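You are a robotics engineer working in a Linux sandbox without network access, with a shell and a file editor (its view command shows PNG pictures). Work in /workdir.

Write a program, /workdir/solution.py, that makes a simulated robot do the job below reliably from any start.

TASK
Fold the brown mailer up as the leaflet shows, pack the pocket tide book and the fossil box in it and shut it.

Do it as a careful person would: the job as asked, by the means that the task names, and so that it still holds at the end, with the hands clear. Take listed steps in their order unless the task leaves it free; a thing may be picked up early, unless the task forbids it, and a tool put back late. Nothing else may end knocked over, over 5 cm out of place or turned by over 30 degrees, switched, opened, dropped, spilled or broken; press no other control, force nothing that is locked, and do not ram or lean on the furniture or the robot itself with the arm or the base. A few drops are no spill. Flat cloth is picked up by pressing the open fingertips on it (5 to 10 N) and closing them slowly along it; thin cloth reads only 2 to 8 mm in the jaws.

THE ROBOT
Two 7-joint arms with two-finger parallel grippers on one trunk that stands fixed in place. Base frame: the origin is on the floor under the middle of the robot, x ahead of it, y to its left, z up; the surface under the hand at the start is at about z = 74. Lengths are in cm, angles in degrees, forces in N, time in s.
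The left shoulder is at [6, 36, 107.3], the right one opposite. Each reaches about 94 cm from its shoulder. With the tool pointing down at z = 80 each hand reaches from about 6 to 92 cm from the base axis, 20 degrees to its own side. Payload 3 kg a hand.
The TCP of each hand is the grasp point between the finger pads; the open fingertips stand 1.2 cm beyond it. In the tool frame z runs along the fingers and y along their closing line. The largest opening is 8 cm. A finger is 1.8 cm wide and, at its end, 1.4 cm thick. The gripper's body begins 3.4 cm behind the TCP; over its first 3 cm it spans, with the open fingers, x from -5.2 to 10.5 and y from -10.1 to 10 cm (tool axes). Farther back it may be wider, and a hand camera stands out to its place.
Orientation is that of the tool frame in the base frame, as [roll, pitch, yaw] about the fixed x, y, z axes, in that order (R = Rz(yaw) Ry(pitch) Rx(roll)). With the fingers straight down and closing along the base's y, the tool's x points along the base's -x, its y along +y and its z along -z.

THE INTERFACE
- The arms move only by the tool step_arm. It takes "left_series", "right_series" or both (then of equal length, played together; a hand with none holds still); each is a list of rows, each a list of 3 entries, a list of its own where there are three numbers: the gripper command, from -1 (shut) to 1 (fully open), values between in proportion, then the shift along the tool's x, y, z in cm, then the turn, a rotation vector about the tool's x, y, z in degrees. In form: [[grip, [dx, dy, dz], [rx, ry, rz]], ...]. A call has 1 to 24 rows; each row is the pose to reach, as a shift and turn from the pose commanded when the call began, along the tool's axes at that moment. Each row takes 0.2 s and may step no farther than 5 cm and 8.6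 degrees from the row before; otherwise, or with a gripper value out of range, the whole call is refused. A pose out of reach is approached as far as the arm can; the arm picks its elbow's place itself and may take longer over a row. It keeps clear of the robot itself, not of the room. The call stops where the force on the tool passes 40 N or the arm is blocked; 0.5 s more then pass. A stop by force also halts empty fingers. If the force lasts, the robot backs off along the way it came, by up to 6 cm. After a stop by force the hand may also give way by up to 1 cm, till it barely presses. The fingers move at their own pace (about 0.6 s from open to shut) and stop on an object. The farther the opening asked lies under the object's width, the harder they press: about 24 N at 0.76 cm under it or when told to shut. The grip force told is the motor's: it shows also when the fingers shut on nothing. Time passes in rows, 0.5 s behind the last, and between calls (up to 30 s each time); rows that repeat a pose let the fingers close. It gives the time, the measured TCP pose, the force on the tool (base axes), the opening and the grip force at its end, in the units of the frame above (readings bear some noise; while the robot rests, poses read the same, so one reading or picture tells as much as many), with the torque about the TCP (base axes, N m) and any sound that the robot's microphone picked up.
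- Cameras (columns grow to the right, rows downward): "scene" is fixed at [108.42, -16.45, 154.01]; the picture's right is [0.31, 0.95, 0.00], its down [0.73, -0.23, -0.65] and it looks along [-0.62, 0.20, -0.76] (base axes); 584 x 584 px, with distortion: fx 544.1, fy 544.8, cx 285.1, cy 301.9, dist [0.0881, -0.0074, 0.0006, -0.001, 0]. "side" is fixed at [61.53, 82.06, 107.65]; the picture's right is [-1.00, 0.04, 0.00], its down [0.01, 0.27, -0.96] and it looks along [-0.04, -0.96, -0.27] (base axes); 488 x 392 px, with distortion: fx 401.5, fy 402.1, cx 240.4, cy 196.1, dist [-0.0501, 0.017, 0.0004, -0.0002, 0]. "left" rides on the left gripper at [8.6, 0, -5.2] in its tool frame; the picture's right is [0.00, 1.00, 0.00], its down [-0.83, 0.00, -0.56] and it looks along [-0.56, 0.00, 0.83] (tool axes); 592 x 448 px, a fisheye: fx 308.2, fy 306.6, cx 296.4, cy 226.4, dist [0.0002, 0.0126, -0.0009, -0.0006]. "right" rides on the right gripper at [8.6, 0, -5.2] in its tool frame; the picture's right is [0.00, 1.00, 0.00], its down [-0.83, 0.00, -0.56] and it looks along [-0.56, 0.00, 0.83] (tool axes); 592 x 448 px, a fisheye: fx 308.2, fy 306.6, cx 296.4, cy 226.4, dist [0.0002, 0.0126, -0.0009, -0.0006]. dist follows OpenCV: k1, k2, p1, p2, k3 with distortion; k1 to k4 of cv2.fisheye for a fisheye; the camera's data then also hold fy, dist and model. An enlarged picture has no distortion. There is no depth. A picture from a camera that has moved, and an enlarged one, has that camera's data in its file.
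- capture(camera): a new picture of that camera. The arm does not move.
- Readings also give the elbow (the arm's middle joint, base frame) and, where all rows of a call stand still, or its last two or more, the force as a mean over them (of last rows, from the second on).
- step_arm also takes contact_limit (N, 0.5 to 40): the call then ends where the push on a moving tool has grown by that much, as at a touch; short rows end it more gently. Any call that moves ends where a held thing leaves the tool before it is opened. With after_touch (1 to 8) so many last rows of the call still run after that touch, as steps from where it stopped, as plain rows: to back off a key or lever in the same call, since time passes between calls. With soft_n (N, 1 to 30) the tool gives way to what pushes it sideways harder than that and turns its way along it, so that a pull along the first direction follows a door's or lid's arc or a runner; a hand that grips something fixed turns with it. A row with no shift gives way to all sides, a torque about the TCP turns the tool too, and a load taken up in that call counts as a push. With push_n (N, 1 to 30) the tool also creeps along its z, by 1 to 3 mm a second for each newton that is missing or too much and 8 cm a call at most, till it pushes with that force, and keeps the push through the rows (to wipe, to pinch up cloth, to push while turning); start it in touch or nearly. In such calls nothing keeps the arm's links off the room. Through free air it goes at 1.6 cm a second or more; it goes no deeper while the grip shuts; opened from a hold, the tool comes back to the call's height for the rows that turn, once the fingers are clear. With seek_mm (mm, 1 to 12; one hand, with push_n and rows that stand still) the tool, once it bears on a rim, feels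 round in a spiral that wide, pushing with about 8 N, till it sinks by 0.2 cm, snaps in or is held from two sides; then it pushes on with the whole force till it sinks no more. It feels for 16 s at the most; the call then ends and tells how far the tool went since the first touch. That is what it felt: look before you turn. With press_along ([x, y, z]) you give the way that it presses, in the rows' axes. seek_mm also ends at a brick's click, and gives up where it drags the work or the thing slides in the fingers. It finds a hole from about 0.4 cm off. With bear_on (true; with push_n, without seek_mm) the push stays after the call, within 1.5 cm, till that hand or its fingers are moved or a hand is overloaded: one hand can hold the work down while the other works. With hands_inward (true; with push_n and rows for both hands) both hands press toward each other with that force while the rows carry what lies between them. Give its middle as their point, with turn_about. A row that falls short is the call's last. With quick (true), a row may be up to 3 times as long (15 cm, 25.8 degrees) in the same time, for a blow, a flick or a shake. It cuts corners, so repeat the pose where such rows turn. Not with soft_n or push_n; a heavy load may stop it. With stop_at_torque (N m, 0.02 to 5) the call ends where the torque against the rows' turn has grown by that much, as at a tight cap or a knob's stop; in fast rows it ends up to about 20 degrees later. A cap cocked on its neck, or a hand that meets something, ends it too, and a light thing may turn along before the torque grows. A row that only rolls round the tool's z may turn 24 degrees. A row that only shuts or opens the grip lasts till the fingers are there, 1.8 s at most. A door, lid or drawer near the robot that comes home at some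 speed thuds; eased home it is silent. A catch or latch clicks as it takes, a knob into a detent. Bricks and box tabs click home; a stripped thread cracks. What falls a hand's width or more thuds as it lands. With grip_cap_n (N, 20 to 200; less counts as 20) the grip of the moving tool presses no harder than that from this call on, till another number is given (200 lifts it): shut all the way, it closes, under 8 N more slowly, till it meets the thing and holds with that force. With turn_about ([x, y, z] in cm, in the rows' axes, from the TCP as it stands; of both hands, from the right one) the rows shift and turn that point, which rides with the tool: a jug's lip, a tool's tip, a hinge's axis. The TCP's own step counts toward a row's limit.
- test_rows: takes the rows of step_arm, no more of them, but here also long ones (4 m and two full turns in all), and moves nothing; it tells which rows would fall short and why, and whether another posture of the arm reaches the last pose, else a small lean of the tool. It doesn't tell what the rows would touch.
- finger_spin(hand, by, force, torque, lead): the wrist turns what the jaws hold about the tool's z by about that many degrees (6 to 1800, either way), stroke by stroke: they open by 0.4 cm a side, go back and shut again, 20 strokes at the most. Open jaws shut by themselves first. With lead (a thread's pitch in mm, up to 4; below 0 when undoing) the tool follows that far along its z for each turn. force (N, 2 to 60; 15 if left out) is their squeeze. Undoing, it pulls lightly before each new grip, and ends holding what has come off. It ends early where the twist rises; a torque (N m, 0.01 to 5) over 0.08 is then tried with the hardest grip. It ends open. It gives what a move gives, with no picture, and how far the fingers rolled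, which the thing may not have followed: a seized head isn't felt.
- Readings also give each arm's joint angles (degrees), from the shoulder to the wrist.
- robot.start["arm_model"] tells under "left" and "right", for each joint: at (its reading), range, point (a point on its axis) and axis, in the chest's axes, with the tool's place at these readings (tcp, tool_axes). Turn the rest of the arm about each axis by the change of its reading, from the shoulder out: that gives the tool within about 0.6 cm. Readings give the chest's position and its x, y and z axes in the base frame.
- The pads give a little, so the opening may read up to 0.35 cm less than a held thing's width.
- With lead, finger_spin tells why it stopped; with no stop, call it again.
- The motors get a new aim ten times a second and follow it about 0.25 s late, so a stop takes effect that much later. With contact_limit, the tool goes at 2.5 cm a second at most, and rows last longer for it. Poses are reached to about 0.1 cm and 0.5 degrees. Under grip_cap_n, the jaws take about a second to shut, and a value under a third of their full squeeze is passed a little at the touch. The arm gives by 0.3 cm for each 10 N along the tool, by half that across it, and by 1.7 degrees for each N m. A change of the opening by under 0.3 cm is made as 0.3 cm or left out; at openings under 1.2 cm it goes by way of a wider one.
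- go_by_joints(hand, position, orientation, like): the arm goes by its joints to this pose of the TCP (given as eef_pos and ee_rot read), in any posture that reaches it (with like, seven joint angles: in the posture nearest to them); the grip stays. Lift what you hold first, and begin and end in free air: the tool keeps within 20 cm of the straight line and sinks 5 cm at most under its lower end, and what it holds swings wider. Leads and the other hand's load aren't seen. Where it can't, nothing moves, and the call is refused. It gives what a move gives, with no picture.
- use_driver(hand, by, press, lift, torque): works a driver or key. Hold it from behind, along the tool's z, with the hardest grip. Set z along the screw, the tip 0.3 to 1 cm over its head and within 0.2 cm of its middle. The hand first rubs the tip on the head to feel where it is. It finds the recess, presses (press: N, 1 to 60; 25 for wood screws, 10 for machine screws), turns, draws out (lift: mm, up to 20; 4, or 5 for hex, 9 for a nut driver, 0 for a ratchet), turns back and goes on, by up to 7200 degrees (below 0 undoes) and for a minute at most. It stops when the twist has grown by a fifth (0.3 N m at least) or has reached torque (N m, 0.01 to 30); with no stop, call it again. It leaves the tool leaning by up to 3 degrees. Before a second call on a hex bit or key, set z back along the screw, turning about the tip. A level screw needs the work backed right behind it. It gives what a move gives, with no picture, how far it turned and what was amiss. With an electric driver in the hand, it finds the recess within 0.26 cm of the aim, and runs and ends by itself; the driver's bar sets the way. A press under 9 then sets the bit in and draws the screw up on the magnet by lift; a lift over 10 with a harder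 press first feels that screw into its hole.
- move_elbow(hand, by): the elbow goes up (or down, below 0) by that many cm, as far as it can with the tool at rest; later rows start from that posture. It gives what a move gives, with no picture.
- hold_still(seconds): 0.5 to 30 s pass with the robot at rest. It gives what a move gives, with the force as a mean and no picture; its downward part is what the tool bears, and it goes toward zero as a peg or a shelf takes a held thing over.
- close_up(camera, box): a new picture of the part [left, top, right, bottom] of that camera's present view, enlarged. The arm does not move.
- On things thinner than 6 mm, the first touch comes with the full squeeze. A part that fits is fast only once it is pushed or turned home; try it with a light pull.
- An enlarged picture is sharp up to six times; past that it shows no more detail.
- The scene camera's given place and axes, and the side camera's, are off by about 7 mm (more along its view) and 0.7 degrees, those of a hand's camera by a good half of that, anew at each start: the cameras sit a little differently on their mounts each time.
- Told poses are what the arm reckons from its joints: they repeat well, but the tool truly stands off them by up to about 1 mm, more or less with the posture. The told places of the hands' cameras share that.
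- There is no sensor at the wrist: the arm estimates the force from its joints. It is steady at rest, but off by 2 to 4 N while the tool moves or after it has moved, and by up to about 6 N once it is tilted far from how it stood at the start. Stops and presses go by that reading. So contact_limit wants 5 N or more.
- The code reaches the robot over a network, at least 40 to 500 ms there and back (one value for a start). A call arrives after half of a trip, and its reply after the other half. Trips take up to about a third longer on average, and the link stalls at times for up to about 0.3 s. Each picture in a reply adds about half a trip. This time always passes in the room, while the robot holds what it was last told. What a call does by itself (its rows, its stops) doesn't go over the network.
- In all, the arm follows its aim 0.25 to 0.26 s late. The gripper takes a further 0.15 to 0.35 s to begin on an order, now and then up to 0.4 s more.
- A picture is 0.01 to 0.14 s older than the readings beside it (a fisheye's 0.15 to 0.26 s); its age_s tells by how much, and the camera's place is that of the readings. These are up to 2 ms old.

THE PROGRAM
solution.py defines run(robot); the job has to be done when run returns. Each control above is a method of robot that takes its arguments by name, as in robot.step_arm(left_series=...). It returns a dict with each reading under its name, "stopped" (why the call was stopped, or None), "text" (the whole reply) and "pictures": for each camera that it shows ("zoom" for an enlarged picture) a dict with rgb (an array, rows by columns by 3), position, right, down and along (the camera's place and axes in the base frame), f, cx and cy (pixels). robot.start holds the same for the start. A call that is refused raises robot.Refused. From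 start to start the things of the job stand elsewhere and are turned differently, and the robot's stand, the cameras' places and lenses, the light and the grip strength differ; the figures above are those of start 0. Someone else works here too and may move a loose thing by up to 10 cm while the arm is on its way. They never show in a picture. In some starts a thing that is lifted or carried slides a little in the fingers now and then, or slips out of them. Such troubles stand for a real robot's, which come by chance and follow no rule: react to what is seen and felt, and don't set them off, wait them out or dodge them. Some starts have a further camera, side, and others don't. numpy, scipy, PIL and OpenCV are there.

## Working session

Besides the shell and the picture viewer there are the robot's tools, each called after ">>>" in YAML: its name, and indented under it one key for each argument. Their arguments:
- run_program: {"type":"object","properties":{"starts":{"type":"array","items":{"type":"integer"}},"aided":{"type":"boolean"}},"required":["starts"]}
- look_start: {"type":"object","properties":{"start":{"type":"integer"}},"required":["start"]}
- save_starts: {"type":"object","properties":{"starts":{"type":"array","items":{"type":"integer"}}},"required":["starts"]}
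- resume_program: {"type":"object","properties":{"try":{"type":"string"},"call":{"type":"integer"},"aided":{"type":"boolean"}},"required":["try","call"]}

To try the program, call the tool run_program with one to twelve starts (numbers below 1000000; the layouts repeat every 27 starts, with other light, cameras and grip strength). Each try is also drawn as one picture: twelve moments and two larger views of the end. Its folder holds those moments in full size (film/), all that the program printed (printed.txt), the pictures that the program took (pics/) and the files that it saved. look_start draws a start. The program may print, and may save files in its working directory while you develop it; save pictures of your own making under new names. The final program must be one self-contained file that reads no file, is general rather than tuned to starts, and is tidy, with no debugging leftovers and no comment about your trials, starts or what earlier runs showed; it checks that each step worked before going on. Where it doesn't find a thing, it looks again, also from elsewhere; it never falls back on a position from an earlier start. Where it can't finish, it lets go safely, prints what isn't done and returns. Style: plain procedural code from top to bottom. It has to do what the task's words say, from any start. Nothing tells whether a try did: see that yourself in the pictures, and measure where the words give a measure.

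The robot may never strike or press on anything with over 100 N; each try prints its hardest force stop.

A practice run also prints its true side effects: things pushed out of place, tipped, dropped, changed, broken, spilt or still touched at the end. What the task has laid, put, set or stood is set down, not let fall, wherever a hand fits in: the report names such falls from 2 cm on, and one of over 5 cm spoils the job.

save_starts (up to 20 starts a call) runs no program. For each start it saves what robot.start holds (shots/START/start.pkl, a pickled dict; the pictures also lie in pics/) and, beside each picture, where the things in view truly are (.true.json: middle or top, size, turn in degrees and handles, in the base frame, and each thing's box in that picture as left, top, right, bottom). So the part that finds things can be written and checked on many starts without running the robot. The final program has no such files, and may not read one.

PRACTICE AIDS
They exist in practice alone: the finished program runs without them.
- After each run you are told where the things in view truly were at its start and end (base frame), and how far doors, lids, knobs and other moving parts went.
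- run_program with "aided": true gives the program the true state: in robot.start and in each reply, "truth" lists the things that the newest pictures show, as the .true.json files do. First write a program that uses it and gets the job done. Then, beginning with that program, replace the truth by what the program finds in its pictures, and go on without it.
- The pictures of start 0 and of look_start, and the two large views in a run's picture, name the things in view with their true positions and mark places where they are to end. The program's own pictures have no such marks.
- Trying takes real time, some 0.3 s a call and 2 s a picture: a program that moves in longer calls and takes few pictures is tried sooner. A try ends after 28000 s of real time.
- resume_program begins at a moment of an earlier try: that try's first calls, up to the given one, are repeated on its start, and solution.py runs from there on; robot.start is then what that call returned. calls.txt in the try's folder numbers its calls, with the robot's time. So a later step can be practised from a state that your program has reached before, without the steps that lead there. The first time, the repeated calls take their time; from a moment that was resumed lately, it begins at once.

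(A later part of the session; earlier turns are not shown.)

```bash
cd /workdir && cat src/30_motion* src/40_survey*
```

```text
# ------------------------------------------------------------------ moving

# The robot, its last reply, its last views of the mailer and all that it has heard.
link = {'robot': None, 'reply': None, 'views': [], 'heard': []}
# The frame that poses are given in: the mailer's own, once that lies square to the robot.
work = {'x': 55.0, 'y': 0.0, 'yaw': -90.0}
# For each hand: the pose last commanded (base frame) and what the hand is busy with.
aim = {}
duty = dict.fromkeys(HANDS)


def to_room(pose, place=work):
    yaw = turn(Z, place['yaw'])
    return yaw @ pose[0] + (place['x'], place['y'], DESK), yaw @ pose[1], pose[2]


def to_work(pose):
    yaw = turn(Z, work['yaw'])
    return (pose[0] - (work['x'], work['y'], DESK)) @ yaw, yaw.T @ pose[1], pose[2]


def reading(hand):
    reply = link['reply']
    R = Rotation.from_euler('xyz', reply[hand + '_ee_rot'], degrees=True).as_matrix()
    return np.array(reply[hand + '_eef_pos'], float), R, min(8.0, reply[hand + '_finger_gap'])


def now(hand):
    return to_work(aim[hand])


def real(hand):
    return to_work(reading(hand))


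def tool(hand, azimuth, outward=0, backward=0):
    """Fingers down, the camera toward the azimuth (0 outward, -90 front), the wrist leaning."""
    x = np.array([SIGN[hand] * cos(azimuth), sin(azimuth), 0])
    return turn((-backward, SIGN[hand] * outward, 0), 1) @ np.stack([x, np.cross(x, Z), -Z], 1)


def at(point, R, gap, across=0.0):
    """The pose with the fingertips' end at point, or that spot across the closing line there."""
    return np.asarray(point, float) - R @ (0, across, 1.2), R, gap


def moved(pose, shift=(0, 0, 0), gap=None):
    return pose[0] + shift, pose[1], pose[2] if gap is None else gap


def finger(hand, azimuth, toward):
    """Which finger (-1 or 1) of a hand at this azimuth stands toward the given direction."""
    return int(np.sign(tool(hand, azimuth)[:2, 1] @ toward))


def finger_points(gap, sides=(-1, 1)):
    """Points up the four long edges of each finger, in the tool frame."""
    up = np.linspace(0, 4.6, 47)
    width, thickness = np.interp(up, (0, 3.3), (0.9, 1.05)), np.interp(up, (0, 3.3), (1.4, 2.6))
    return np.array([np.stack([a * width, side * (gap / 2 + b * thickness), 1.2 - up], 1)
                     for side in sides for a in (-1, 1) for b in (0, 1)])


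def standing(point, R, gap):
    """The pose with the middle of the lowest fingertip corners at point."""
    corners = finger_points(gap)[:, 0] @ R.T
    lowest = corners[corners[:, 2] < corners[:, 2].min() + 0.02]
    return np.asarray(point, float) - lowest.mean(0), R, gap


def line(a, b, step=4.5):
    """Rows from pose a to pose b, at most step apart."""
    spin = Rotation.from_matrix(a[1].T @ b[1]).as_rotvec(degrees=True)
    count = int(np.ceil(max(np.linalg.norm(b[0] - a[0]) / step, np.linalg.norm(spin) / 8.2, 1)))
    return [(a[0] + (b[0] - a[0]) * t, a[1] @ turn(spin, t), b[2])
            for t in np.arange(1, count + 1) / count]


def route(hand, *stops):
    """Rows from where the hand is through the stops, each a pose or a (pose, step) pair."""
    rows = [now(hand)]
    for stop in stops:
        pose, step = stop if len(stop) == 2 else (stop, 4.5)
        rows += line(rows[-1], pose, step)
    return rows[1:]


def series(hand, rows):
    p0, R0, _ = aim[hand]
    return [[float(np.clip(gap / 4 - 1, -1, 1)), ((p - p0) @ R0).tolist(),
             Rotation.from_matrix(R0.T @ R).as_rotvec(degrees=True).tolist()] for p, R, gap in rows]


def play(paths, carrying=False, **options):
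    """Move the hands along their rows together. True where contact_limit ended the move."""
    paths = {hand: [to_room(row) for a, b in zip([now(hand), *rows], rows) for row in line(a, b, 4.8)]
             for hand, rows in paths.items()}
    count = max(len(rows) for rows in paths.values())
    paths = {hand: rows + rows[-1:] * (count - len(rows)) for hand, rows in paths.items()}
    size, done = int(np.ceil(count / np.ceil(count / 24))), 0
    while done < count:
        part = {hand: rows[done:done + size] for hand, rows in paths.items()}
        reply = link['reply'] = link['robot'].step_arm(
            **{hand + '_series': series(hand, rows) for hand, rows in part.items()}, **options)
        link['heard'].append(str(reply.get('heard') or ''))
        aim.update({hand: rows[-1] for hand, rows in part.items()})
        short = [hand for hand in HANDS if hand + ' hand out of reach' in reply['text']]
        for hand in HANDS if reply['stopped'] else short:
            aim[hand] = (*reading(hand)[:2], aim[hand][2])
        if not reply['stopped'] and not short:
            done += size
        elif 'left the tool' in reply['text'] and not carrying:
            done += int(reply['text'].split('stopped in row ')[1].split()[0])
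        elif 'contact_limit' in options and not short and 'left the tool' not in reply['text']:
            return True
        else:
            raise Setback(reply['stopped'] or 'a pose is out of reach')
    return False


def go(hand, *stops, **options):
    return play({hand: route(hand, *stops)}, **options)


def grip(hand, gap, force=20):
    """Open or shut the fingers where they are, pressing no harder than force from now on."""
    go(hand, *[moved(now(hand), gap=gap)] * 3, grip_cap_n=force)


def wait(seconds):
    link['reply'] = link['robot'].hold_still(seconds=seconds)


def lookout(hand):
    """Where a hand waits: clear of the work, with all of the mailer in its camera's view."""
    return at((SIGN[hand] * 19, max(-7, 42 - work['x']), 26), tool(hand, 0, 15), 8)


ELBOW_OUT = (-90, 58, 108, 147, -48, 62, -38)  # the forearms leave each other room
ELBOW_UP = (18, -20, 0, 151, 20, 46, -83)  # suits a wrist that leans or turns toward the robot


def take_posture(hand, joints):
    """Have a free arm at its lookout, in the posture nearest to these joint angles."""
    position, R, _ = to_room(lookout(hand))
    off = np.abs(np.subtract(link['reply'][hand + '_joint angles'], joints)[:3]).max()
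    if off > 25 or np.linalg.norm(reading(hand)[0] - position) > 1:
        with suppress(link['robot'].Refused):
            link['reply'] = link['robot'].go_by_joints(
                hand=hand, position=position.tolist(), like=list(joints),
                orientation=Rotation.from_matrix(R).as_euler('xyz', degrees=True).tolist())
            aim[hand] = (*reading(hand)[:2], aim[hand][2])


def home(*hands):
    """Take free hands up and out to their lookouts."""
    paths = {}
    for hand in hands:
        pose = now(hand)
        aside = np.maximum(pose[0] * (SIGN[hand], 1, 1), (17, -7, 18)) * (SIGN[hand], 1, 1)
        paths[hand] = route(hand, (aside, *pose[1:]), lookout(hand))
    try:
        play(paths)
    except Setback:
        if link['reply']['stopped'] or min(real(hand)[0][2] for hand in hands) < 14:
            raise
    for hand in hands:
        duty[hand] = 'looking'
        take_posture(hand, ELBOW_OUT)


def photograph(*hands):
    wait(0.5)
    return [prepare(hand, link['robot'].capture(camera=hand)['pictures'][hand]) for hand in hands]


# ------------------------------------------------------------------ taking stock

def look_around():
    """Pictures of the desk from three more places for each hand, and from the lookouts."""
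    views = []
    for azimuth, u, v, z in ((-90, 20, -11, 31), (50, 22, 8, 28), (-30, 24, -2, 24)):
        play({hand: route(hand, at((SIGN[hand] * u, v, z), tool(hand, azimuth), 8)) for hand in HANDS})
        views += photograph(*HANDS)
    home(*HANDS)
    return views + photograph(*HANDS)


CELL = 0.5
GRID = np.stack(np.meshgrid(np.arange(15, 115, CELL), np.arange(-65, 65, CELL), [DESK],
                            indexing='ij'), -1)[:, :, 0]
BORDER = 3.25  # the wooden rim round the green top
# Maps over GRID: how far a place is from things on the desk, and from the desk's front edge.
desk = {}


def map_desk(views):
    """Note where the desk is free, counting the place of the flat mailer as free."""
    green = np.any([is_desk(tones_at(view, box, GRID)) for view in views], axis=0)
    green = ndimage.binary_opening(green, iterations=2)
    eye = np.array([box['x'], box['y'], 300])
    covered = np.isfinite(hit_distances(room_frames(box), eye, unit(GRID.reshape(-1, 3) - eye)))
    covered = ndimage.binary_dilation(covered.any(0).reshape(green.shape), iterations=2)
    free = largest(ndimage.binary_closing(green | covered, iterations=2))
    ys, xs = GRID[0, :, 1], GRID[(green & free).argmax(0), 0, 0]
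    use = (green & free).any(0) & (np.abs(ys) < 45)
    for slack in (3, 1.5, 1):
        edge = np.polyval(np.polyfit(ys[use], xs[use], 1), ys)
        use &= xs < edge + slack
    desk['inside'] = GRID[..., 0] - edge + BORDER
    desk['clear'] = CELL * ndimage.distance_transform_edt(free | (desk['inside'] < 6))


def on_desk(places, points):
    """The x and y of points (u, v) of the mailer, for each of the places (x, y, yaw)."""
    x, y, yaw = np.moveaxis(np.asarray(places, float)[..., None], -2, 0)
    u, v = np.transpose(points)
    return x + u * cos(yaw) - v * sin(yaw), y + u * sin(yaw) + v * cos(yaw)


def read_map(name, places, points):
    cells = [(value - first) / CELL for value, first in zip(on_desk(places, points), GRID[0, 0])]
    return ndimage.map_coordinates(desk[name], cells, order=1, mode='nearest')


def crowding(places, room=2.5):
    """A cost for the flat mailer's edges coming nearer than room to other things."""
    return (room - read_map('clear', places, EDGES[::3, :2]).min(-1)).clip(0) ** 2


def unfitness(places, jutting):
    """A cost for working on the blank at these places, with its front wall jutting out or not."""
    x, y, yaw = np.moveaxis(np.asarray(places, float), -1, 0)
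    beside = read_map('clear', places, [(-22, -2), (-22, 2), (22, -2), (22, 2)]).min(-1)
    margin = read_map('inside', places, [(0, -5.65)])[..., 0]
    depth = (margin - 1.5) ** 2 if jutting else (3.5 - margin).clip(0) ** 2 + ((x - 50) / 2.5) ** 2
    return (crowding(places) + 0.3 * (4 - beside).clip(0) ** 2 + depth
            + (y / 5) ** 2 + ((yaw + 90) / 5) ** 2)


def mailer_place():
    return np.array([box['x'], box['y'], box['yaw']])


def best_place(jutting):
    places = np.stack(np.meshgrid(np.arange(34, 62, 0.5), np.arange(-16, 17, 1.0),
                                  np.arange(-100, -79, 2.0)), -1).reshape(-1, 3)
    return places[unfitness(places, jutting).argmin()]


def lies_well(jutting):
    return unfitness(mailer_place(), jutting) < unfitness(best_place(jutting), jutting) + 1.5


def follow_mailer():
    """Lay the work frame on the mailer, or only near it while that lies askew."""
    work.update(x=box['x'], y=box['y'], yaw=box['yaw'])
    if abs(box['yaw'] + 90) > 30:
        middle = placed(FACES, room_frames(box))[0].mean(0)
        work.update(x=np.clip(middle[0] - 4, 48, 60), y=np.clip(middle[1], -12, 12), yaw=-90.0)


def look(*loose, around=False):
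    """Look at the mailer with the free hands. Returns how far it lies from where it was thought."""
    free = [hand for hand in HANDS if duty[hand] == 'looking']
    views = look_around() if around else photograph(*free)
    for hand in free:
        if any(name.startswith(hand) and name.endswith(('ear', 'wing')) for name in loose):
            go(hand, at((SIGN[hand] * 9, -2, 26), tool(hand, 0), 8))
            views += photograph(hand)
            home(hand)
    state = fit(views, box, loose)
    score, share = agreement(views, state)
    if share < 0.6:
        other = fit(views, search(views[-2:], box, 13.5, range(-48, 49, 6)), loose)
        if agreement(views, other)[0] > score + 5:
            state, share = other, agreement(views, other)[1]
    if share < 0.3:
        raise Setback('the mailer is not to be seen')
    shift = np.hypot(state['x'] - box['x'], state['y'] - box['y']) + abs(state['yaw'] - box['yaw']) / 6
    box.update(state, yaw=(state['yaw'] + 270) % 360 - 270)
    link['views'] = views
    follow_mailer()
    return shift


def calibrate(views, state):
    """Fit the blank's place and how the hand cameras sit, to views from all around."""
    doubt = {'x': 3, 'y': 3, 'yaw': 5, **dict.fromkeys(MOUNT['left'] + MOUNT['right'], 0.45)}
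    if state['front']:
        doubt['front'] = 2
    return refine(views, state, doubt, (1.6, 1.2, 0.8, 0.5, 0.3, 0.3))


def take_stock():
    """Find the blank, learn by it how the hand cameras sit, and map the desk and the goods."""
    play({hand: route(hand, moved(now(hand), Z * max(0, 28 - now(hand)[0][2]))) for hand in HANDS})
    for shift in (0, 8, -16):
        work['y'] += shift
        views = look_around()
        found = calibrate(views, search(views[::3], {**box, 'x': 60, 'y': 0}, 27, range(-270, 90, 8)))
        if agreement(views, found)[1] > 0.75:
            box.update(found)
            map_desk(views)
            note_goods(views)
            follow_mailer()
            return home(*HANDS)
    raise Setback('the blank is not to be seen')


def recalibrate():
    """With the blank at its working place, learn better how the hand cameras sit."""
    views = look_around()
    found = calibrate(views, box)
    if agreement(views, found)[1] > 0.75:
        box.update(found)
    look()


def confirm():
    """Just before a touch: make sure that the mailer is still where it was."""
    if look() > 1:
        raise Setback('the mailer has been moved')


# ------------------------------------------------------------------ sliding the blank

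SHOULDER = (6, 36)
PRESS_SPOTS = np.array(symmetric((4.5, 25.2), (10.5, 17.5), (11.5, 8), (19.3, 3), (19.3, -3),
                                 (11.5, -8), (5, -9.5)))


def plan_slide(goal):
    """Places for the blank on its way to the goal: to an open spot, round on it, and on."""
    start = mailer_place()
    spots = np.stack(np.meshgrid(np.arange(42, 72, 1.5), np.arange(-16, 17, 1.5)), -1).reshape(-1, 2)
    spots = spots[read_map('inside', np.c_[spots, 0 * spots[:, 0]], [(0, 0)])[:, 0] > 11]
    swing = goal[2] - start[2]
    ways = []
    for total in (swing, swing - np.copysign(360, swing))[:1 + (abs(swing) > 120)]:
        yaws = start[2] + np.linspace(0, total, 31)
        middles = np.stack([-4.5 * sin(yaws), 4.5 * cos(yaws)], 1)
        for spot in spots:
            spin = np.c_[spot - middles, yaws]
            ways.append(np.r_[np.linspace(start, spin[0], 10, endpoint=False), spin[:-1],
                              np.linspace(spin[-1], (*goal[:2], yaws[-1]), 11)])
    ways = np.array(ways)
    lengths = np.linalg.norm(np.diff(ways, axis=1) * (1, 1, 0.35), axis=2)
    return ways[np.sum(lengths * (1 + 2 * crowding(ways[:, 1:], 2)), axis=1).argmin()]


def slide_blank(jutting):
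    """One stroke: both hands press lightly on far ends of the blank and take it along."""
    way = plan_slide(best_place(jutting))
    way = way[np.abs(way[:, 2] - way[0, 2]) < 40]
    middle_yaw = (way[0, 2] + way[-1, 2]) / 2
    x, y = on_desk(way, PRESS_SPOTS)
    backed = read_map('inside', way, PRESS_SPOTS).min(0) > 2
    rightward = -PRESS_SPOTS @ (sin(middle_yaw), cos(middle_yaw))
    spot = {}
    for hand, s in SIGN.items():
        in_reach = np.hypot(x - SHOULDER[0], y + s * SHOULDER[1]).max(0) < 77
        spot[hand] = PRESS_SPOTS[np.argmax(np.where(backed & in_reach, s * rightward, -np.inf))]

    def pose(hand, place, z):
        R = turn(Z, -90 - middle_yaw) @ tool(hand, -20, 8 * cos(20), -8 * sin(20))
        return to_work(to_room(standing((*spot[hand], z), R, 0), dict(zip(('x', 'y', 'yaw'), place))))

    play({hand: route(hand, pose(hand, way[0], 9)) for hand in HANDS})
    duty.update(left='working', right='working')
    play({hand: route(hand, (pose(hand, way[0], 0.7), 1.3), (pose(hand, way[0], 0.1), 0.12))
          for hand in HANDS})
    lengths = np.r_[0, np.linalg.norm(np.diff(way, axis=0) * (1, 1, 0.37), axis=1).cumsum()]
    marks = np.linspace(0, lengths[-1], int(lengths[-1] / 0.6) + 3)
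    way = np.transpose([np.interp(marks, lengths, column) for column in way.T])
    play({hand: [pose(hand, place, 0.1) for place in way] for hand in HANDS})
    play({hand: route(hand, (pose(hand, way[-1], 1), 0.5), pose(hand, way[-1], 9)) for hand in HANDS})
    box.update(zip(('x', 'y', 'yaw'), way[0] + 0.9 * (way[-1] - way[0])))
    follow_mailer()
    home(*HANDS)
    box.update(search(photograph(*HANDS), box, 6, range(-18, 19, 6)))
```

```bash
cd /workdir && cat src/50_fold*
```

```text
# ------------------------------------------------------------------ folding

def behind(panel, state, point, out, R, gap, overlap, side):
    """The pose with a finger on the back of a panel, reaching overlap past its edge at point."""
    Q, t = panel_frames(state)[panel]
    out = np.array([*out, 0.0])
    along = np.cross(Z, out)
    corners = finger_points(gap, side) @ (Q.T @ R).T
    shift = -overlap - (corners[:, 0] @ out).min()
    under = corners[corners @ out + shift <= 0]
    top = under[:, 2].max()
    touch = np.average(under @ along, weights=np.exp((under[:, 2] - top) / 0.3))
    return t + Q @ (np.array([*point, 0.0]) + out * shift - along * touch - Z * top), R, gap


def folder(hand, crease, panel, out, side, keys, **angles):
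    """A function that gives the rows in which a finger leads a crease from one angle to another.

    The finger (side) lies behind the panel at the edge that faces out. Each key is: angle, u and
    v of the touch, overlap, finger gap, and the tool's azimuth, outward and backward lean.
    """
    keys, state = np.array(keys, float), {**box, 'floor': 0, **angles}

    def pose(angle):
        u, v, overlap, gap, *lean = (np.interp(angle, keys[:, 0], key) for key in keys.T[1:])
        return behind(panel, {**state, crease: angle}, (u, v), out, tool(hand, *lean), gap, overlap, side)

    def rows(start, end):
        return [pose(angle) for angle in np.linspace(start, end, int(np.ceil(abs(end - start) / 5)) + 1)]
    return rows


def hold_down(hand, u, v, R, force):
    """Press the blank on the desk with both fingertips."""
    pose = standing((u, v, 2 * HALF), R, 8)
    duty[hand] = 'working'
    go(hand, moved(pose, 9 * Z))
    if duty[OTHER[hand]] == 'looking':
        confirm()
    go(hand, (moved(pose, 0.4 * Z), 1.3), (moved(pose, -Z * force / 28), 0.12))


def hold_flap(hand):
    """Hold the blank by the side flap, unless the hand does so already."""
    if duty[hand] != 'holding the flap':
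        hold_down(hand, SIGN[hand] * 16.5, 0, tool(hand, 0, 24), 28)
        duty[hand] = 'holding the flap'
        look()


def release(hand):
    """Lift a hand off the blank and take it to its lookout."""
    if duty[hand] != 'looking':
        go(hand, (moved(now(hand), 6 * Z), 2))
        home(hand)


def raise_front():
    """Get a finger under the front wall, where it juts over the desk's edge, and stand it up."""
    hold_down('right', 6, 6.2, tool('right', 0, 24), 22)
    fold = folder('left', 'front', 'front', (0, -1), [finger('left', 0, (0, -1))],
                  [(0, -3, -11.35, 1.2, 8, 0, 0, -31), (25, -3, -11.35, 1.3, 8, 0, 0, -28),
                   (60, -3, -11.35, 1.4, 6, 0, 4, -18), (100, -3, -11.35, 1.4, 4, 0, 8, -8)])
    first = box['front'] - 4
    pose = fold(first, first)[0]
    duty['left'] = 'working'
    go('left', at((-6, -10, 7), tool('left', 0, 0, -8), 8), (moved(pose, -2 * V), 1.5), (pose, 0.6))
    box['front'] = 47
    play({'left': fold(first, 98) + fold(98, 98) * 3 + fold(98, 40)})
    go('left', moved(now('left'), -V), (at((-6, -10, 10), tool('left', 0), 8), 2))
    go('right', (moved(now('right'), 6 * Z), 2))
    home(*HANDS)


def start_back():
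    """With the back wall held down, lift the floor by the front wall: the back crease starts."""
    take_posture('left', ELBOW_UP)
    hold_down('right', 6, 12.8, tool('right', 0, 26), 22)
    fold = folder('left', 'floor', 'front', (0, -1), [finger('left', 0, (0, -1))],
                  [(0, -5, -11.35, 3.7, 6, 0, 4, -25), (50, -5, -11.35, 3.8, 6, 0, 8, -8)], front=66)
    pose = fold(0, 0)[0]
    above = at((-6, -9.5, 9), tool('left', 0, 4, -4), 6)
    duty['left'] = 'working'
    go('left', above, (moved(pose, -4.3 * V), 1.5), (pose, 0.6))
    box['back'] = 22
    play({'left': fold(0, 48)})
    wait(3)
    play({'left': fold(48, 22)})
    go('right', (moved(now('right'), 6 * Z), 2))
    home('right')
    play({'left': fold(22, 0)})
    go('left', (moved(pose, -4.3 * V), 1), (above, 2))
    home('left')


def raise_back():
    """Stand the back wall up, with a finger under the side of the tuck flap."""
    hold_down('right', 9.5, -3, tool('right', -90), 22)
    fold = folder('left', 'back', 'tuck', (-1, 0), [finger('left', -45, (-1, 0))],
                  [(5, -7.1, 24, 1.6, 8, -70, 40, 0), (45, -7.1, 24, 2.0, 8, -50, 40, 0),
                   (100, -7.1, 24, 2.2, 8, -20, 40, 0)])
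    first = box['back'] - 2
    pose = fold(first, first)[0]
    duty['left'] = 'working'
    go('left', moved(pose, (-5, -6, 12)), moved(pose, (-3, 0, 7)), (moved(pose, -3 * U), 1.5), (pose, 0.6))
    box['back'] = 47
    play({'left': fold(first, 95) + fold(95, 95) * 3 + fold(95, 42)})
    go('left', moved(now('left'), -4 * U), moved(now('left'), (-9, -4, 5)))
    go('right', (moved(now('right'), 6 * Z), 2))
    home(*HANDS)


def dwell(hand):
    """Bring the hand itself, not just its aim, to the end of a fold, and let the crease set."""
    goal = now(hand)[0]
    for _ in range(3):
        missing = goal - real(hand)[0]
        go(hand, (moved(now(hand), missing * min(1.2, 0.5 / (np.linalg.norm(missing) + 1e-6))), 0.15))
    wait(10)


def overbend_front():
    """Bend the front wall far over, so that it springs back to upright."""
    hold_flap('right')
    fold = folder('left', 'front', 'front', (0, -1), [finger('left', 0, (0, -1))],
                  [(60, 3, -11.35, 1.0, 6, 0, 5, -15), (110, 3, -11.35, 2.6, 4, 0, 5, 0),
                   (130, 3, -11.35, 1.8, 4, 0, 5, 0), (160, 3, -11.35, 1.5, 4, 0, 5, 0)])
    first, top = box['front'], 149
    pose = fold(first, first)[0]
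    duty['left'] = 'working'
    go('left', moved(pose, (-4, -3, 12)), moved(pose, (0, -2, 8)), (moved(pose, -2 * V), 1.5), (pose, 0.6))
    box.update({'front': 89, 'left front ear': -15, 'right front ear': -15})
    play({'left': fold(first, top)})
    dwell('left')
    play({'left': fold(top, 75)})
    go('left', moved(now('left'), -V), (moved(now('left'), (0, -1, 6)), 2))
    home('left')


def overbend_back():
    """Lay the lid far over the front, so that the back wall springs back to upright."""
    hold_flap('right')
    fold = folder('left', 'back', 'tuck', (0, 1), (-1, 1),
                  [(40, -2, 27.45, 2, 3, 90, 10, 0), (100, -2, 27.45, 2, 3, 90, 10, 10),
                   (106, 0, 27.45, 2, 3, 90, 5, 25), (114, 2, 27.45, 12, 3, 90, 0, 20),
                   (135, 2, 27.45, 17.5, 3, 90, 0, 15), (160, 2, 27.45, 18, 3, 90, 0, 0)])
    first, top = box['back'], 148
    pose = fold(first, first)[0]
    duty['left'] = 'working'
    go('left', moved(pose, (-14, 0, 6)), moved(pose, (0, 1.3, 4)), (moved(pose, 1.3 * V), 1.5), (pose, 0.6))
    box.update({'back': 91, 'left back ear': -23, 'right back ear': -23})
    play({'left': fold(first, top)})
    dwell('left')
    play({'left': fold(top, 114)})
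    R = tool('left', 90, 5, 5)
    go('left', moved(now('left'), 4 * V), at((-2, 12.5, 12), R, 3), at((-22, 12, 14), R, 3))
    home('left')


def fold_ear(hand, end):
    """Turn an ear of the front or back wall in, over the floor."""
    s, name = SIGN[hand], f'{hand} {end} ear'
    release(hand)
    hold_flap(OTHER[hand])
    if end == 'front':
        take_posture(hand, ELBOW_UP)
        fold = folder(hand, name, name, (0, -1), [finger(hand, -128, (0, -1))],
                      [(0, s * 12.4, -11, 3.2, 8, -128, 0, -6),
                       (80, s * 12.6, -11, 3.2, 2, -90, 0, -5), (180, s * 12.6, -11, 3.2, 2, -90, 0, 0)])
        off, above = -V, 7 * Z
    else:
        fold = folder(hand, name, name, (0, 1), [finger(hand, 0, (0, 1))],
                      [(-25, s * 13.5, 11, 2.4, 8, 28, 29, 2), (0, s * 13.6, 11, 2.9, 7.5, 12, 31, 0),
                       (20, s * 13.0, 11, 2.9, 6, 5, 31, 0),
                       (60, s * 12.6, 11, 2.7, 3.5, -45, 16, -14), (105, s * 12.6, 11, 2.4, 3, -90, 0, -8)])
        off, above = V, np.array([s * 6, 0, 3])
    first = box[name]
    pose = fold(first, first)[0]
    duty[hand] = 'working'
    go(hand, moved(pose, off + above + (s * 3, 0, 4)), moved(pose, off + above), (moved(pose, off), 1.5),
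       (pose, 0.6))
    box[name] = 90
    play({hand: fold(first, 175) + fold(175, 175) * 5 + fold(175, 80)})
    go(hand, moved(now(hand), s * 0.7 * U), (moved(now(hand), (s * 0.7, 0, 7)), 2))
    home(hand)


def right_wall(end):
    """Press down on the top edge of an ear: its wall comes upright."""
    hand, t = 'left', -1 if end == 'front' else 1
    release(OTHER[hand])
    take_posture(hand, ELBOW_UP)
    R = tool(hand, -90, 0, -27 if end == 'back' else 0)

    def edge(angle):
        point = on_panel(f'{hand} {end} ear', {**box, end: angle}, (-11.0, t * 11.15, HALF))
        return standing(point - t * 0.3 * V, R, 0)

    first, last = edge(box[end]), edge(91)
    duty[hand] = 'working'
    go(hand, moved(first, (-8, -4, 8)), moved(first, (0, -1, 4)))
    confirm()
    box[end] = 89
    go(hand, (moved(first, 0.8 * Z), 1.5), (first, 0.4), (last, 0.25), (moved(last, -0.55 * Z), 0.15))
    wait(1)
    go(hand, (moved(last, (0, -1.5, 5)), 1.5))
    home(hand)


def hold_wall(hand):
    """Pinch the front wall, unless the hand does so already, and hold it upright."""
    if duty[hand] == 'holding the wall':
        return
    s, R = SIGN[hand], tool(hand, 0, 32)

    def pose(angle, gap):
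        return at((s * 5.2, -5.65 - 4.3 * cos(angle) / sin(angle), 4.3), R, gap)

    first = pose(box['front'], 3)
    duty[hand] = 'working'
    go(hand, moved(first, (s * 4, 0, 7)))
    confirm()
    go(hand, (moved(first, (s * 1.5, 0, 2.5)), 2.5), (first, 1.2))
    grip(hand, 0, 30)
    go(hand, (pose(87, 0), 0.3), (moved(pose(87, 0), -0.53 * Z), 0.15))
    duty[hand] = 'holding the wall'
    if not 0.1 < real(hand)[2] < 0.8:
        raise Setback('the fingers missed the front wall')
    look('front')


def let_go(hand):
    """Undo a pinch and draw the fingers off along their own line."""
    if duty[hand] == 'looking':
        return
    pose = (real(hand)[0], now(hand)[1], now(hand)[2])
    go(hand, (pose, 0.3))
    grip(hand, 3)
    go(hand, (moved(pose, -6 * pose[1][:, 2], 3), 2))
    home(hand)


def raise_side(hand):
    """Tip the box, so that a finger gets under a side flap, and stand that flap up."""
    other, s = OTHER[hand], SIGN[hand]
    let_go(hand)
    let_go(other)
    hold_wall(other)
    pivot = 8.9 if box[other + ' outer'] > 80 else 21
    tipping, axis = np.degrees(5.3 / (21 + pivot)), -s * pivot * U
    held, hoist = now(other), real(other)[0][2] - now(other)[0][2] + 0.4

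    def tipped(share, lifted):
        Q = turn(-s * V, tipping * share)
        return axis + Q @ (held[0] - axis) + Z * hoist * lifted, Q @ held[1], 0

    def pose(u, z, lean=30):
        return at((s * u, -0.4, z), tool(hand, -90, lean), 5, 2.5 * finger(hand, -90, (s, 0)))

    def edge(angle, overlap, slack=0.0):
        return pose(8.8 + 12.2 * cos(angle) - overlap * sin(30) + slack,
                    HALF + 12.2 * sin(angle) - overlap * cos(30))

    shares, under = np.linspace(0, 1, 9), pose(20.3, 2.9)
    duty[hand] = 'working'
    go(hand, moved(under, (s * 3, 0, 8)), (moved(under, s * 3 * U), 1.5))
    play({other: [tipped(0, share) for share in shares[::2]] + [tipped(share, 1) for share in shares]})
    go(hand, (under, 0.6), (edge(24, 2.5, 0.35), 0.6))
    box[hand + ' outer'] = 47
    play({other: [tipped(1 - share, 1 - share) for share in shares],
          hand: [edge(24 + 6 * share, 2.5 - 0.4 * share, 0.35 * (1 - share)) for share in shares]})
    play({hand: [edge(angle, np.interp(angle, (30, 60), (2.1, 1.6))) for angle in np.linspace(30, 60, 8)]
          + [pose(8.93 + 10.4 * cos(angle), HALF + 10.4 * sin(angle), min(30, 92 - angle))
             for angle in np.linspace(62, 94, 7)]})
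    wait(1)
    go(hand, (moved(now(hand), (s * 2, 0, 3.5)), 1), (moved(now(hand), (s * 8, 0, 3.5)), 2))
    home(hand)


def clicks():
    return sum(sound.count('click') for sound in link['heard'])


def roll_side(hand, wanted):
    """Roll the inner wall over the ears and push it down till the wanted clicks are heard."""
    s, R = SIGN[hand], tool(hand, -90)
    let_go(hand)
    hold_wall(OTHER[hand])

    def pushing(angle):
        return at((s * (8.8 + 9.9 * cos(angle)), -0.4, 9.9 * sin(angle)),
                  tool(hand, -90, np.interp(angle, (60, 100), (25, 0))), 4,
                  3.4 * finger(hand, -90, (-s, 0)))

    def rolling(u, z, gap):
        return at((s * (u + gap / 2), -0.4, z), R, gap)

    duty[hand] = 'working'
    if box[hand + ' inner'] < 45:
        first = box[hand + ' outer']
        pose = pushing(first - 3)
        go(hand, moved(pose, (s * 2.5, 0, 6)), (moved(pose, s * 2.5 * U), 1.5), (pose, 0.8))
        play({hand: [pushing(angle) for angle in np.linspace(first, 104, 12)]})
    else:
        go(hand, rolling(9, 14, 4))
    box.update({f'{hand} {name}': angle for name, angle in (
        ('outer', 90), ('top', 82), ('inner', 97), ('front ear', 90), ('back ear', 90))})
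    go(hand, *[(rolling(*key), 0.4) for key in ((7.0, 9.2, 4), (6.3, 8.3, 4), (5.9, 7.3, 4), (5.7, 6.4, 4),
                                                (5.7, 3.4, 4), (5.7, 1.8, 3.5))])
    for key in ((6.2, 1.8, 3.0), (6.7, 1.9, 2.4), (7.2, 2.0, 1.8), (7.7, 2.1, 1.2), (8.42, 2.3, 0)):
        go(hand, *[rolling(*key)] * 3, grip_cap_n=20)
    for z in (1.3, 1.0, 0.8, 0.6, 0.45, 0.3):
        if clicks() < wanted:
            go(hand, (rolling(8.42, z, 0), 0.15))
    let_go(hand)
    let_go(OTHER[hand])
```

```bash
cd /workdir && cat src/60_pack* src/70_run* && cat dev/main.py dev/hook.py
```

```text
# ------------------------------------------------------------------ packing

# Where each of the goods was last seen: x, y, yaw and the height of what it lies on.
goods = {}


def note_goods(views):
    """Note roughly where the views show the goods."""
    for name in GOODS:
        votes = sum(has_colour(name, tones_at(view, box, GRID + 2.4 * Z)).astype(float) for view in views)
        votes = ndimage.gaussian_filter(votes * (desk['inside'] > 0), 4)
        if votes.max() > 0.15:
            goods[name] = (*GRID.reshape(-1, 3)[votes.argmax(), :2], 0.0, BOARD_HEIGHT)


def goods_place(name):
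    return to_work((np.array([*goods[name][:2], DESK]), np.eye(3), 8))[0]


def is_packed(name):
    """Whether the last views show some square centimetres of a thing's colour inside the box."""
    inside = np.stack(np.meshgrid(np.arange(-7, 7, 0.2), np.arange(-4.6, 4.6, 0.2), [2.0]), -1)[:, :, 0]
    inside = inside @ turn(Z, box['yaw']).T + (box['x'], box['y'], DESK)
    return any(has_colour(name, tones_at(view, box, inside)).sum() * 0.2 ** 2 > 3 for view in link['views'])


def over_goods(name, z, gap):
    """The pose over a thing, with the fingers across its width."""
    hand = GOODS[name][0]
    yaw = goods[name][2] - work['yaw']
    azimuth = ((yaw if hand == 'right' else 180 - yaw) + 135) % 180 - 135
    return at(goods_place(name) + z * Z, tool(hand, azimuth), gap)


def take_aim(name):
    """Hover over a thing till the hand's camera shows it right under the fingers."""
    hand = GOODS[name][0]
    for _ in range(5):
        if name in goods:
            duty[hand] = 'working'
            go(hand, over_goods(name, 14, 8))
            old, view = goods[name], photograph(hand)[0]
            new = spot_goods(name, view, old, 16, old[3])
            if new:
                goods[name] = spot_goods(name, view, new, 7, new[3]) or new
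                if np.hypot(*np.subtract(new, old)[:2]) < 1.2 and abs(sin(new[2] - old[2])) < sin(10):
                    return
                continue
            del goods[name]
            home(hand)
        note_goods(photograph(*HANDS))
        if name not in goods:
            note_goods(look_around())
    raise Setback(f'the {name} is not to be seen')


def holds(name):
    hand, _, width = GOODS[name]
    return abs(real(hand)[2] - width) < 0.6 and link['reply'][hand + '_grasp_force'] > 2


def pack(name):
    """Lay one of the goods into its half of the box, with a grip that a light carton bears."""
    hand, _, width = GOODS[name]
    s, R, snug = SIGN[hand], tool(hand, -90), width - 0.55
    take_aim(name)
    low = goods[name][3] + 0.65
    go(hand, (over_goods(name, 4, 8), 2.5))
    if go(hand, (over_goods(name, low, 8), 0.4), contact_limit=8):
        raise Setback(f'a finger came down on the {name}')
    grip(hand, snug)

    def inside(z, gap=snug, inward=0.0):
        return at((s * (2.8 - inward), 0, z), R, gap)

    def carry(*stops, **options):
        if not holds(name):
            raise Setback(f'the {name} is not in the fingers')
        go(hand, *stops, carrying=True, **options)

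    try:
        carry((over_goods(name, 4.5, snug), 1.5), (at((s * 25, -2, 4.5), R, snug), 3))
        look()
        carry((at((s * 16, -2, 8.3), R, snug), 3), (moved(inside(8.3), -1.5 * V), 3), inside(8.3))
        confirm()
        carry((inside(2.4), 0.45), (inside(1.3), 0.2), contact_limit=7)
        if real(hand)[0][2] > 4.6:
            raise Setback(f'the {name} does not go in')
    except Setback:
        if holds(name):
            carry((moved(now(hand), Z * max(0, 9.5 - now(hand)[0][2])), 2),
                  (at((s * 25, -2, 8.3), R, snug), 3), (over_goods(name, 4.5, snug), 3),
                  (over_goods(name, low + 0.1, snug), 1))
        raise
    z, gap = real(hand)[0][2] - 1.1, width + 0.7
    go(hand, inside(z), *[inside(z, gap, 0.3)] * 3, (inside(z + 2, gap, 0.5), 0.7),
       (inside(9, gap, 0.5), 2), moved(inside(12, gap), -3 * V))
    home(hand)


# ------------------------------------------------------------------ shutting

def hold_side(hand):
    """Pinch the front end of a side wall, unless the hand does so already."""
    if duty[hand] == 'holding the side':
        return
    s, R = SIGN[hand], tool(hand, -90, 0, -18)

    def pose(z, gap):
        return at((s * 8.45, -3.6 - (z - 4) * 0.33, z), R, gap)

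    duty[hand] = 'working'
    go(hand, moved(pose(8, 3), (s * 3, -2, 3)))
    confirm()
    go(hand, pose(8, 3), (pose(4, 3), 1.3))
    grip(hand, 0)
    go(hand, (moved(pose(4, 0), -0.3 * Z), 0.15))
    duty[hand] = 'holding the side'
    if not 0.6 < real(hand)[2] < 1.5:
        raise Setback('the fingers missed the side wall')
    look()


def fold_wing(hand):
    """Bend a wing of the lid far over, so that it springs back square to the lid."""
    s, name = SIGN[hand], hand + ' wing'
    let_go(hand)
    take_posture(hand, ELBOW_UP)
    hold_side(OTHER[hand])
    fold = folder(hand, name, name, (s, 0), [finger(hand, 0, (0, -1))],
                  [(angle, s * 12.58, 16.7, overlap, gap, 0, 75, 0) for angle, overlap, gap in (
                      (60, 1.3, 6), (90, 1.5, 5), (105, 1.3, 4.2), (120, 1.3, 3.7), (140, 1.3, 2.85),
                      (160, 1.3, 1.75), (175, 1.3, 0.8))])
    first, top = box[name], 166
    pose = fold(first, first)[0]
    duty[hand] = 'working'
    go(hand, moved(pose, (s * 7, 1.5, 5)), moved(pose, (s * 6, 1.5, 2)), (moved(pose, 1.5 * V), 1.5), (pose, 0.6))
    box[name] = 91
    play({hand: fold(first, top) + fold(top, top) * 6 + fold(top, 85)})
    go(hand, (moved(now(hand), s * 3 * U), 1.5), moved(now(hand), (s * 9, 0, 3)))
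    home(hand)


def crease_tuck():
    """Pinch the tuck flap and start its crease."""
    hand = 'right'
    hold_side(OTHER[hand])

    def pose(angle, up, gap):
        Q, t = panel_frames({**box, 'tuck': angle})['tuck']
        return at(t + Q @ (3.2, 22.35 + up, HALF), Q @ turn(U, -90) @ tool(hand, 0), gap)

    first = box['tuck']
    duty[hand] = 'working'
    go(hand, moved(pose(first, 8, 4), 12 * U), pose(first, 8, 4), (pose(first, 2.2, 4), 1.5))
    grip(hand, 0)
    play({hand: [pose(angle, 2.2, 0) for angle in (*np.linspace(first, 40, 12), 40, 40, 33, 26, 19)]})
    grip(hand, 4)
    go(hand, (pose(19, 7, 4), 2))
    box['tuck'] = 17
    home(hand)
    let_go(OTHER[hand])


def shut_lid():
    """Fold the tuck flap under, lead it and the wings into the box, and press the lid home."""
    hand, bend = 'right', 112
    let_go(OTHER[hand])
    front = finger(hand, 0, (0, -1))

    def point(panel, lid, tuck, v, z=0.0, back=90):
        return on_panel(panel, {**box, 'back': back, 'lid': lid, 'tuck': tuck}, (0, v, z))

    def on_edge(lid, tuck, back):
        across = front * (3.5 + np.interp(tuck, (20, 75), (0.7, 1.1)))
        return at(point('tuck', lid, tuck, 27.45, HALF, back) + HALF * Z, tool(hand, 0), 7, across)

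    def astride(lid, tuck, loose=0.0, reach=3.9):
        tip = point('tuck', lid, tuck, 22.35 + reach)
        span = point('lid', lid, tuck, 18.45) - tip
        gap = np.linalg.norm(span) + loose
        return at(tip, tool(hand, 0, 0, np.degrees(np.arctan2(-span[2], span[1]))), gap, front * gap / 2)

    def on_lid(lid, lean, gap):
        return at(point('lid', lid, 0, 18.45), tool(hand, 0, 0, lean), gap, -front * gap / 2)

    lid, tuck, back = box['lid'], box['tuck'], box['back']
    pose = on_edge(lid, tuck, back) if lid < 30 else astride(lid, tuck - 10, 0.9)
    duty[hand] = 'working'
    go(hand, moved(pose, (10, 0, 5)), moved(pose, 4 * Z))
    confirm()
    box.update(lid=90, tuck=90)
    go(hand, (moved(pose, 0.6 * Z), 1.2), (pose, 0.3))
    if lid < 30:
        play({hand: [on_edge(*angles) for angles in np.linspace((lid, tuck, back), (8, 84, 90), 18)]})
        lid, tuck = 10, 90
    play({hand: [astride(*key) for key in np.linspace((lid, tuck, 1.2), (lid + 2, bend, 0), 10)]})
    play({hand: [astride(angle, bend, 0, np.interp(angle, (max(lid, 35), 66), (3.9, 2.3)))
                 for angle in np.linspace(lid + 2, 70, 24)]})
    gap = now(hand)[2]
    play({hand: [on_lid(*key) for key in (*np.linspace((70, -16, gap), (76, -8, gap + 2.5), 10),
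                                          *np.linspace((76, -8, gap + 2.5), (90, 0, 8), 12))]})
    pose = now(hand)
    go(hand, (moved(pose, -0.8 * Z), 0.15))
    wait(10)
    go(hand, (moved(pose, 5 * Z), 0.6))
    home(hand)


# ------------------------------------------------------------------ the job

def insist(move, *args):
    """Repeat a move through free air while it falls short: the arm gets farther each time."""
    for _ in range(6):
        with suppress(Setback):
            return move(*args)
        if link['reply']['stopped']:
            return


def back_off():
    """Take both hands off the work, from wherever they were stopped."""
    for hand in sorted(HANDS, key=lambda hand: duty[hand] != 'working'):
        if duty[hand] != 'looking':
            pose = (real(hand)[0], now(hand)[1], max(now(hand)[2], min(8, real(hand)[2] + 1.5)))
            insist(go, hand, (pose, 0.5), pose, pose)
            insist(go, hand, (moved(pose, -7 * pose[1][:, 2]), 1.5))
            insist(home, hand)
        if duty[hand] != 'looking':
            go(hand, lookout(hand))
            duty[hand] = 'looking'


def achieve(what, done, loose, act, *args, tries=3):
    """Act, look, and try again if need be, till done() holds."""
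    for _ in range(tries):
        if done():
            return
        try:
            act(*args)
            look(*loose)
        except Setback as setback:
            print(f'{what}: {setback}')
            back_off()
            look(*loose, around=True)
    if not done():
        raise Setback(f'could not {what}')


def fold_up():
    achieve("slide the blank over the desk's edge", lambda: lies_well(True), [], slide_blank, True, tries=10)
    achieve('raise the front wall', lambda: box['front'] > 32, ['front'], raise_front)
    achieve('slide the blank back', lambda: lies_well(False), [], slide_blank, False, tries=5)
    recalibrate()
    achieve('start the back crease', lambda: box['back'] > 14, ['back', 'front'], start_back)
    achieve('raise the back wall', lambda: box['back'] > 35, ['back'], raise_back)
    achieve('set the front wall upright', lambda: box['front'] > 78, ['front'], overbend_front)
    achieve('set the back wall upright', lambda: box['back'] > 78, ['back'], overbend_back)
    for hand in HANDS:
        release(hand)
        look(hand + ' back ear', hand + ' front ear')
        for end in ('back', 'front'):
            name = f'{hand} {end} ear'
            achieve(f'fold the {name} in', lambda: box[name] > 75, [end, name], fold_ear, hand, end)
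    release('left')
    look('back', 'front')
    for end in ('back', 'front'):
        achieve(f'right the {end} wall', lambda: box[end] > 84, [end], right_wall, end)
    for hand in HANDS:
        wanted = clicks() + 2
        achieve(f'raise the {hand} side', lambda: box[hand + ' outer'] > 30, [hand + ' outer'], raise_side, hand)
        achieve(f'lock the {hand} side', lambda: clicks() >= wanted and box[hand + ' outer'] > 85,
                [hand + ' outer', 'back'], roll_side, hand, wanted)


def pack_and_shut():
    for name in GOODS:
        achieve(f'pack the {name}', lambda: is_packed(name), [], pack, name, tries=5)
    look('left wing', 'right wing')
    for hand in HANDS:
        name = hand + ' wing'
        achieve(f'fold the {name}', lambda: box[name] > 84, [name], fold_wing, hand)
    achieve('crease the tuck flap', lambda: box['tuck'] > 10, ['tuck'], crease_tuck)
    achieve('shut the lid', lambda: box['lid'] > 85, ['lid', 'tuck'], shut_lid)


def run(robot):
    link.update(robot=robot, reply=robot.start)
    aim.update({hand: reading(hand) for hand in HANDS})
    try:
        take_stock()
        fold_up()
        pack_and_shut()
        print('The mailer is folded, packed and shut.')
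    except (Setback, robot.Refused) as setback:
        print(f'The job is not done: {setback}.')
        with suppress(Setback, robot.Refused):
            back_off()
FIX = False
def abbr(k): return {'floor':'fl','front':'f','back':'b'}.get(k) or ''.join({'left':'L','right':'R','front':'f','back':'b','outer':'o','inner':'i','ear':'E','wing':'W','top':'t'}.get(w, w) for w in k.split())
_photograph, _look, _achieve, _take_stock, _take_aim, _run = photograph, look, achieve, take_stock, take_aim, run
def photograph(*hands):
    DEV['views'] = _photograph(*hands); DEV['t'] = link['reply']['clock']; DEV.setdefault('all', []).extend(DEV['views']); return DEV['views']
def compare(tag, loose=()):
    T = true_state(DEV['t']); E = {k: (box[k] - T[k] + 180) % 360 - 180 for k in T if k in box}
    names = [n for g in loose for n in (g if isinstance(g, tuple) else (g,))]
    s = f"  [{DEV['n']-1} t{DEV['t']:.0f} {tag}] " + (f"({T['x']:.1f},{T['y']:.1f},{T['yaw']:.0f}) e({E['x']:.2f},{E['y']:.2f},{E['yaw']:.1f}) " if 'x' in T else '')
    s += ' '.join(f"{abbr(k)}={T[k]:.0f}({E[k]:+.0f})" for k in PANELS if k in E and (k in names or abs(E[k]) > 3.5))
    bad = [k for k in E if abs(E[k]) > (0.7 if k in 'xy' else 7)]
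    print(s + f" q{agreement(DEV['views'], box)[1]:.2f}" + (' BAD' if bad else ''))
    if FIX and bad: box.update({k: T[k] for k in bad}); follow_mailer()
def look(*loose, **kw):
    before = dict(box); n = len(DEV.setdefault('all', [])); t0 = link['reply']['clock']
    try: return _look(*loose, **kw)
    finally: DEV.update(views=DEV['all'][n:], t=t0); keep('look', DEV['views'], before=before, loose=loose, since=t0); compare(''.join(v['hand'][0] for v in DEV['views']), loose); del DEV['all'][n:]
def take_stock():
    _take_stock(); keep('cal', DEV['all']); compare('cal'); print('  mount', np.round([box[k] for h in HANDS for k in MOUNT[h]], 2), 'goal', best_place(True), best_place(False), {k: np.round(v[:2]) for k, v in goods.items()})
_recalibrate = recalibrate
def recalibrate():
    if DEV.get('from'): return
    _recalibrate(); print('  mount2', np.round([box[k] for h in HANDS for k in MOUNT[h]], 2))
def take_aim(name):
    n = len(DEV.setdefault('all', [])); _take_aim(name); keep('goods', DEV['all'][n:], name=name); t = DEV['truth'].get('pocket tide book' if name == 'tide book' else name)
    if t: print('  aim', name, np.round(goods[name], 1), 'err', np.round(np.subtract(goods[name][:2], t['centre'][:2]), 2), round((goods[name][2] - t['yaw'] + 90) % 180 - 90, 1))
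def achieve(what, done, loose, act, *args, tries=3):
    def logged(*a):
        snapshot(); print(f'> {what} c{link["robot"].calls} t={link["reply"]["clock"]:.0f}'); act(*a)
    if what == DEV.get('stop'): snapshot(); print(f'STOP before {what} c{link["robot"].calls}'); raise SystemExit
    if DEV.get('from') not in (None, what): return
    DEV['from'] = None
    _achieve(what, done, loose, logged, *args, tries=tries)
def whole(robot, stop=None):
    begin(robot); DEV['stop'] = stop
    try: take_stock(); fold_up(); pack_and_shut(); print('DONE', link['reply']['clock'])
    except Setback as e:
        print('NOT DONE', e)
        with suppress(Setback): back_off()
    except SystemExit: pass
    except Exception:
        import traceback; print(traceback.format_exc()[-700:])
def run(robot): whole(robot)
def part(robot, first, stop=None, fn=None):
    begin(robot); T = truth_now(); box.update({k: v for k, v in T.items() if k in box}); follow_mailer(); home(*HANDS)
    DEV.update({'from': first, 'stop': stop})
    try: (fn or fold_up)()
    except Setback as e: print('NOT DONE', e)
    except SystemExit: pass
def t_back(robot): part(robot, 'start the back crease', 'set the front wall upright')
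def cont(robot, run, call, first, stop=None):
    resume(robot, run, call); DEV.update({'from': first, 'stop': stop})
    try: fold_up(); pack_and_shut(); print('DONE', link['reply']['clock'])
    except Setback as e:
        print('NOT DONE', e)
    except SystemExit: pass
    except Exception:
        import traceback; print(traceback.format_exc()[-700:])
_play = play
TRACE = {}
def play(paths, *a, **kw):
    try: return _play(paths, *a, **kw)
    finally:
        import sys
        f = sys._getframe(1); f = f.f_back if f.f_code.co_name == 'go' else f; name = f.f_code.co_name
        if name in TRACE:
            T = truth_now('scene'); T = true_state(link['reply']['clock']); M = turn(Z, work['yaw'])
            print(f'    ~ c{link["robot"].calls - 1} M', np.round((np.array([T.get('x', 0) - work['x'], T.get('y', 0) - work['y'], 0]) @ M)[:2], 2) if 'x' in T else '', ' '.join(f'{abbr(k)}={T[k]:.0f}' for k in TRACE[name] if k in T), *[f'| {h[0]} F{(np.array(link["reply"][h+"_wrist_force"])@M).round(0)}' for h in HANDS if duty[h] != 'looking'])
TRACE.update()


# ================================================================== development hooks
import pickle, time
np.set_printoptions(precision=2, suppress=True, linewidth=200)
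DEV = {'truth': {}, 'n': 0}
def print(*a):
    with open('log.txt', 'a') as f: f.write(' '.join(str(x) for x in a) + '\n')
def short(n):
    n = n.replace('brown mailer ', '').replace(' wall', '').replace('lid wing', 'wing').replace(' flap', '')
    return 'floor' if n == 'brown mailer' else n
class Spy:
    def __init__(s, robot): s.r = robot; s.start = robot.start; s.Refused = robot.Refused; s.calls = 0
    def __getattr__(s, k):
        def call(**kw):
            r = getattr(s.r, k)(**kw); s.calls += 1
            if k == 'capture':
                for t in r.get('truth') or []: DEV['truth'][t['name']] = dict(t, clock=link['reply']['clock'])
            if k == 'go_by_joints':
                h = kw['hand']; print(f'  gbj c{s.calls} {h[0]} dt{r["clock"]-link["reply"]["clock"]:.1f}', np.round(link['reply'][h + '_elbow']), np.round(r[h + '_elbow']), np.round(r[h + '_joint angles']), np.round(np.subtract(r[h + '_eef_pos'], kw['position']), 2))
            if k == 'step_arm':
                if 'left_joint angles' in r:
                    with open('joints.txt', 'a') as f: f.write(repr([s.calls] + [list(map(float, r[h + w])) for h in HANDS for w in ('_eef_pos', '_ee_rot', '_joint angles', '_wrist_force')]) + '\n')
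                extra = [l for l in r['text'].split('\n') if not l.startswith(('left_', 'right_', 'clock', 'chest', 'left joints', 'right joints', 'stops so far'))]
                if extra: print(f'  !! c{s.calls}', ' '.join(extra)[:260])
            return r
        return call
def rep(tag, hands='lr'):
    r = link['reply']; M = turn(Z, work['yaw'])
    print(f'{tag} t={r["clock"]:.0f} c{link["robot"].calls}', *[f'| {h[0]} lag{(real(h)[0]-now(h)[0]).round(2)} F{(np.array(r[h+"_wrist_force"])@M).round(0)} g{r[h+"_finger_gap"]}' for h in HANDS if h[0] in hands])
def true_state(since=None):
    st = {}
    for n, t in DEV['truth'].items():
        if since is not None and t['clock'] < since: continue
        if 'now' in t: st[short(n)] = t['now']
        if n == 'brown mailer':
            c = np.array(t['centre']) - turn(Z, t['yaw']) @ V * 5.65 * (1 - cos(t['tilt']))
            st.update(x=c[0], y=c[1], yaw=t['yaw'], floor=t['tilt'])
    return st
def keep(tag, views, **more):
    with open(f'v{DEV["n"]:03d}_{tag}.pkl', 'wb') as f:
        pickle.dump(dict(pics=[(v['hand'], {**v['picture'], 'rgb': cv2.imencode('.png', np.asarray(v['picture']['rgb']))[1]}) for v in views], box=dict(box), work=dict(work), truth=dict(DEV['truth']), **more), f)
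    DEV['n'] += 1
def begin(robot):
    link['robot'] = Spy(robot); link['reply'] = robot.start
    if 'left_eef_pos' not in robot.start: wait(0.5)
    aim.update({h: reading(h) for h in HANDS})
def snapshot():
    r = link['reply']
    with open('state.pkl', 'ab') as f:
        pickle.dump(dict(clock=r['clock'], pos={h: r[h + '_eef_pos'] for h in HANDS}, calls=link['robot'].calls, G={k: globals()[k] for k in ('box', 'work', 'aim', 'duty', 'desk', 'goods') if k in globals()}), f)
def mark(tag):
    snapshot(); print(f'MARK {tag} call {link["robot"].calls} t={link["reply"]["clock"]:.0f}')
def resume(robot, run, call):
    import glob
    begin(robot)
    with open(glob.glob(f'/workdir/runs/{run}*/state.pkl')[0], 'rb') as g:
        while 1:
            x = pickle.load(g)
            if x['calls'] == call: break
    for k, v in x['G'].items(): globals()[k].update(v)
    link['robot'].calls += call
    print('resumed', x['clock'], link['reply']['clock'], [np.round(np.array(x['pos'][h]) - link['reply'][h + '_eef_pos'], 2) for h in HANDS])
def truth_now(cam='scene'):
    link['robot'].capture(camera=cam); return true_state()
```

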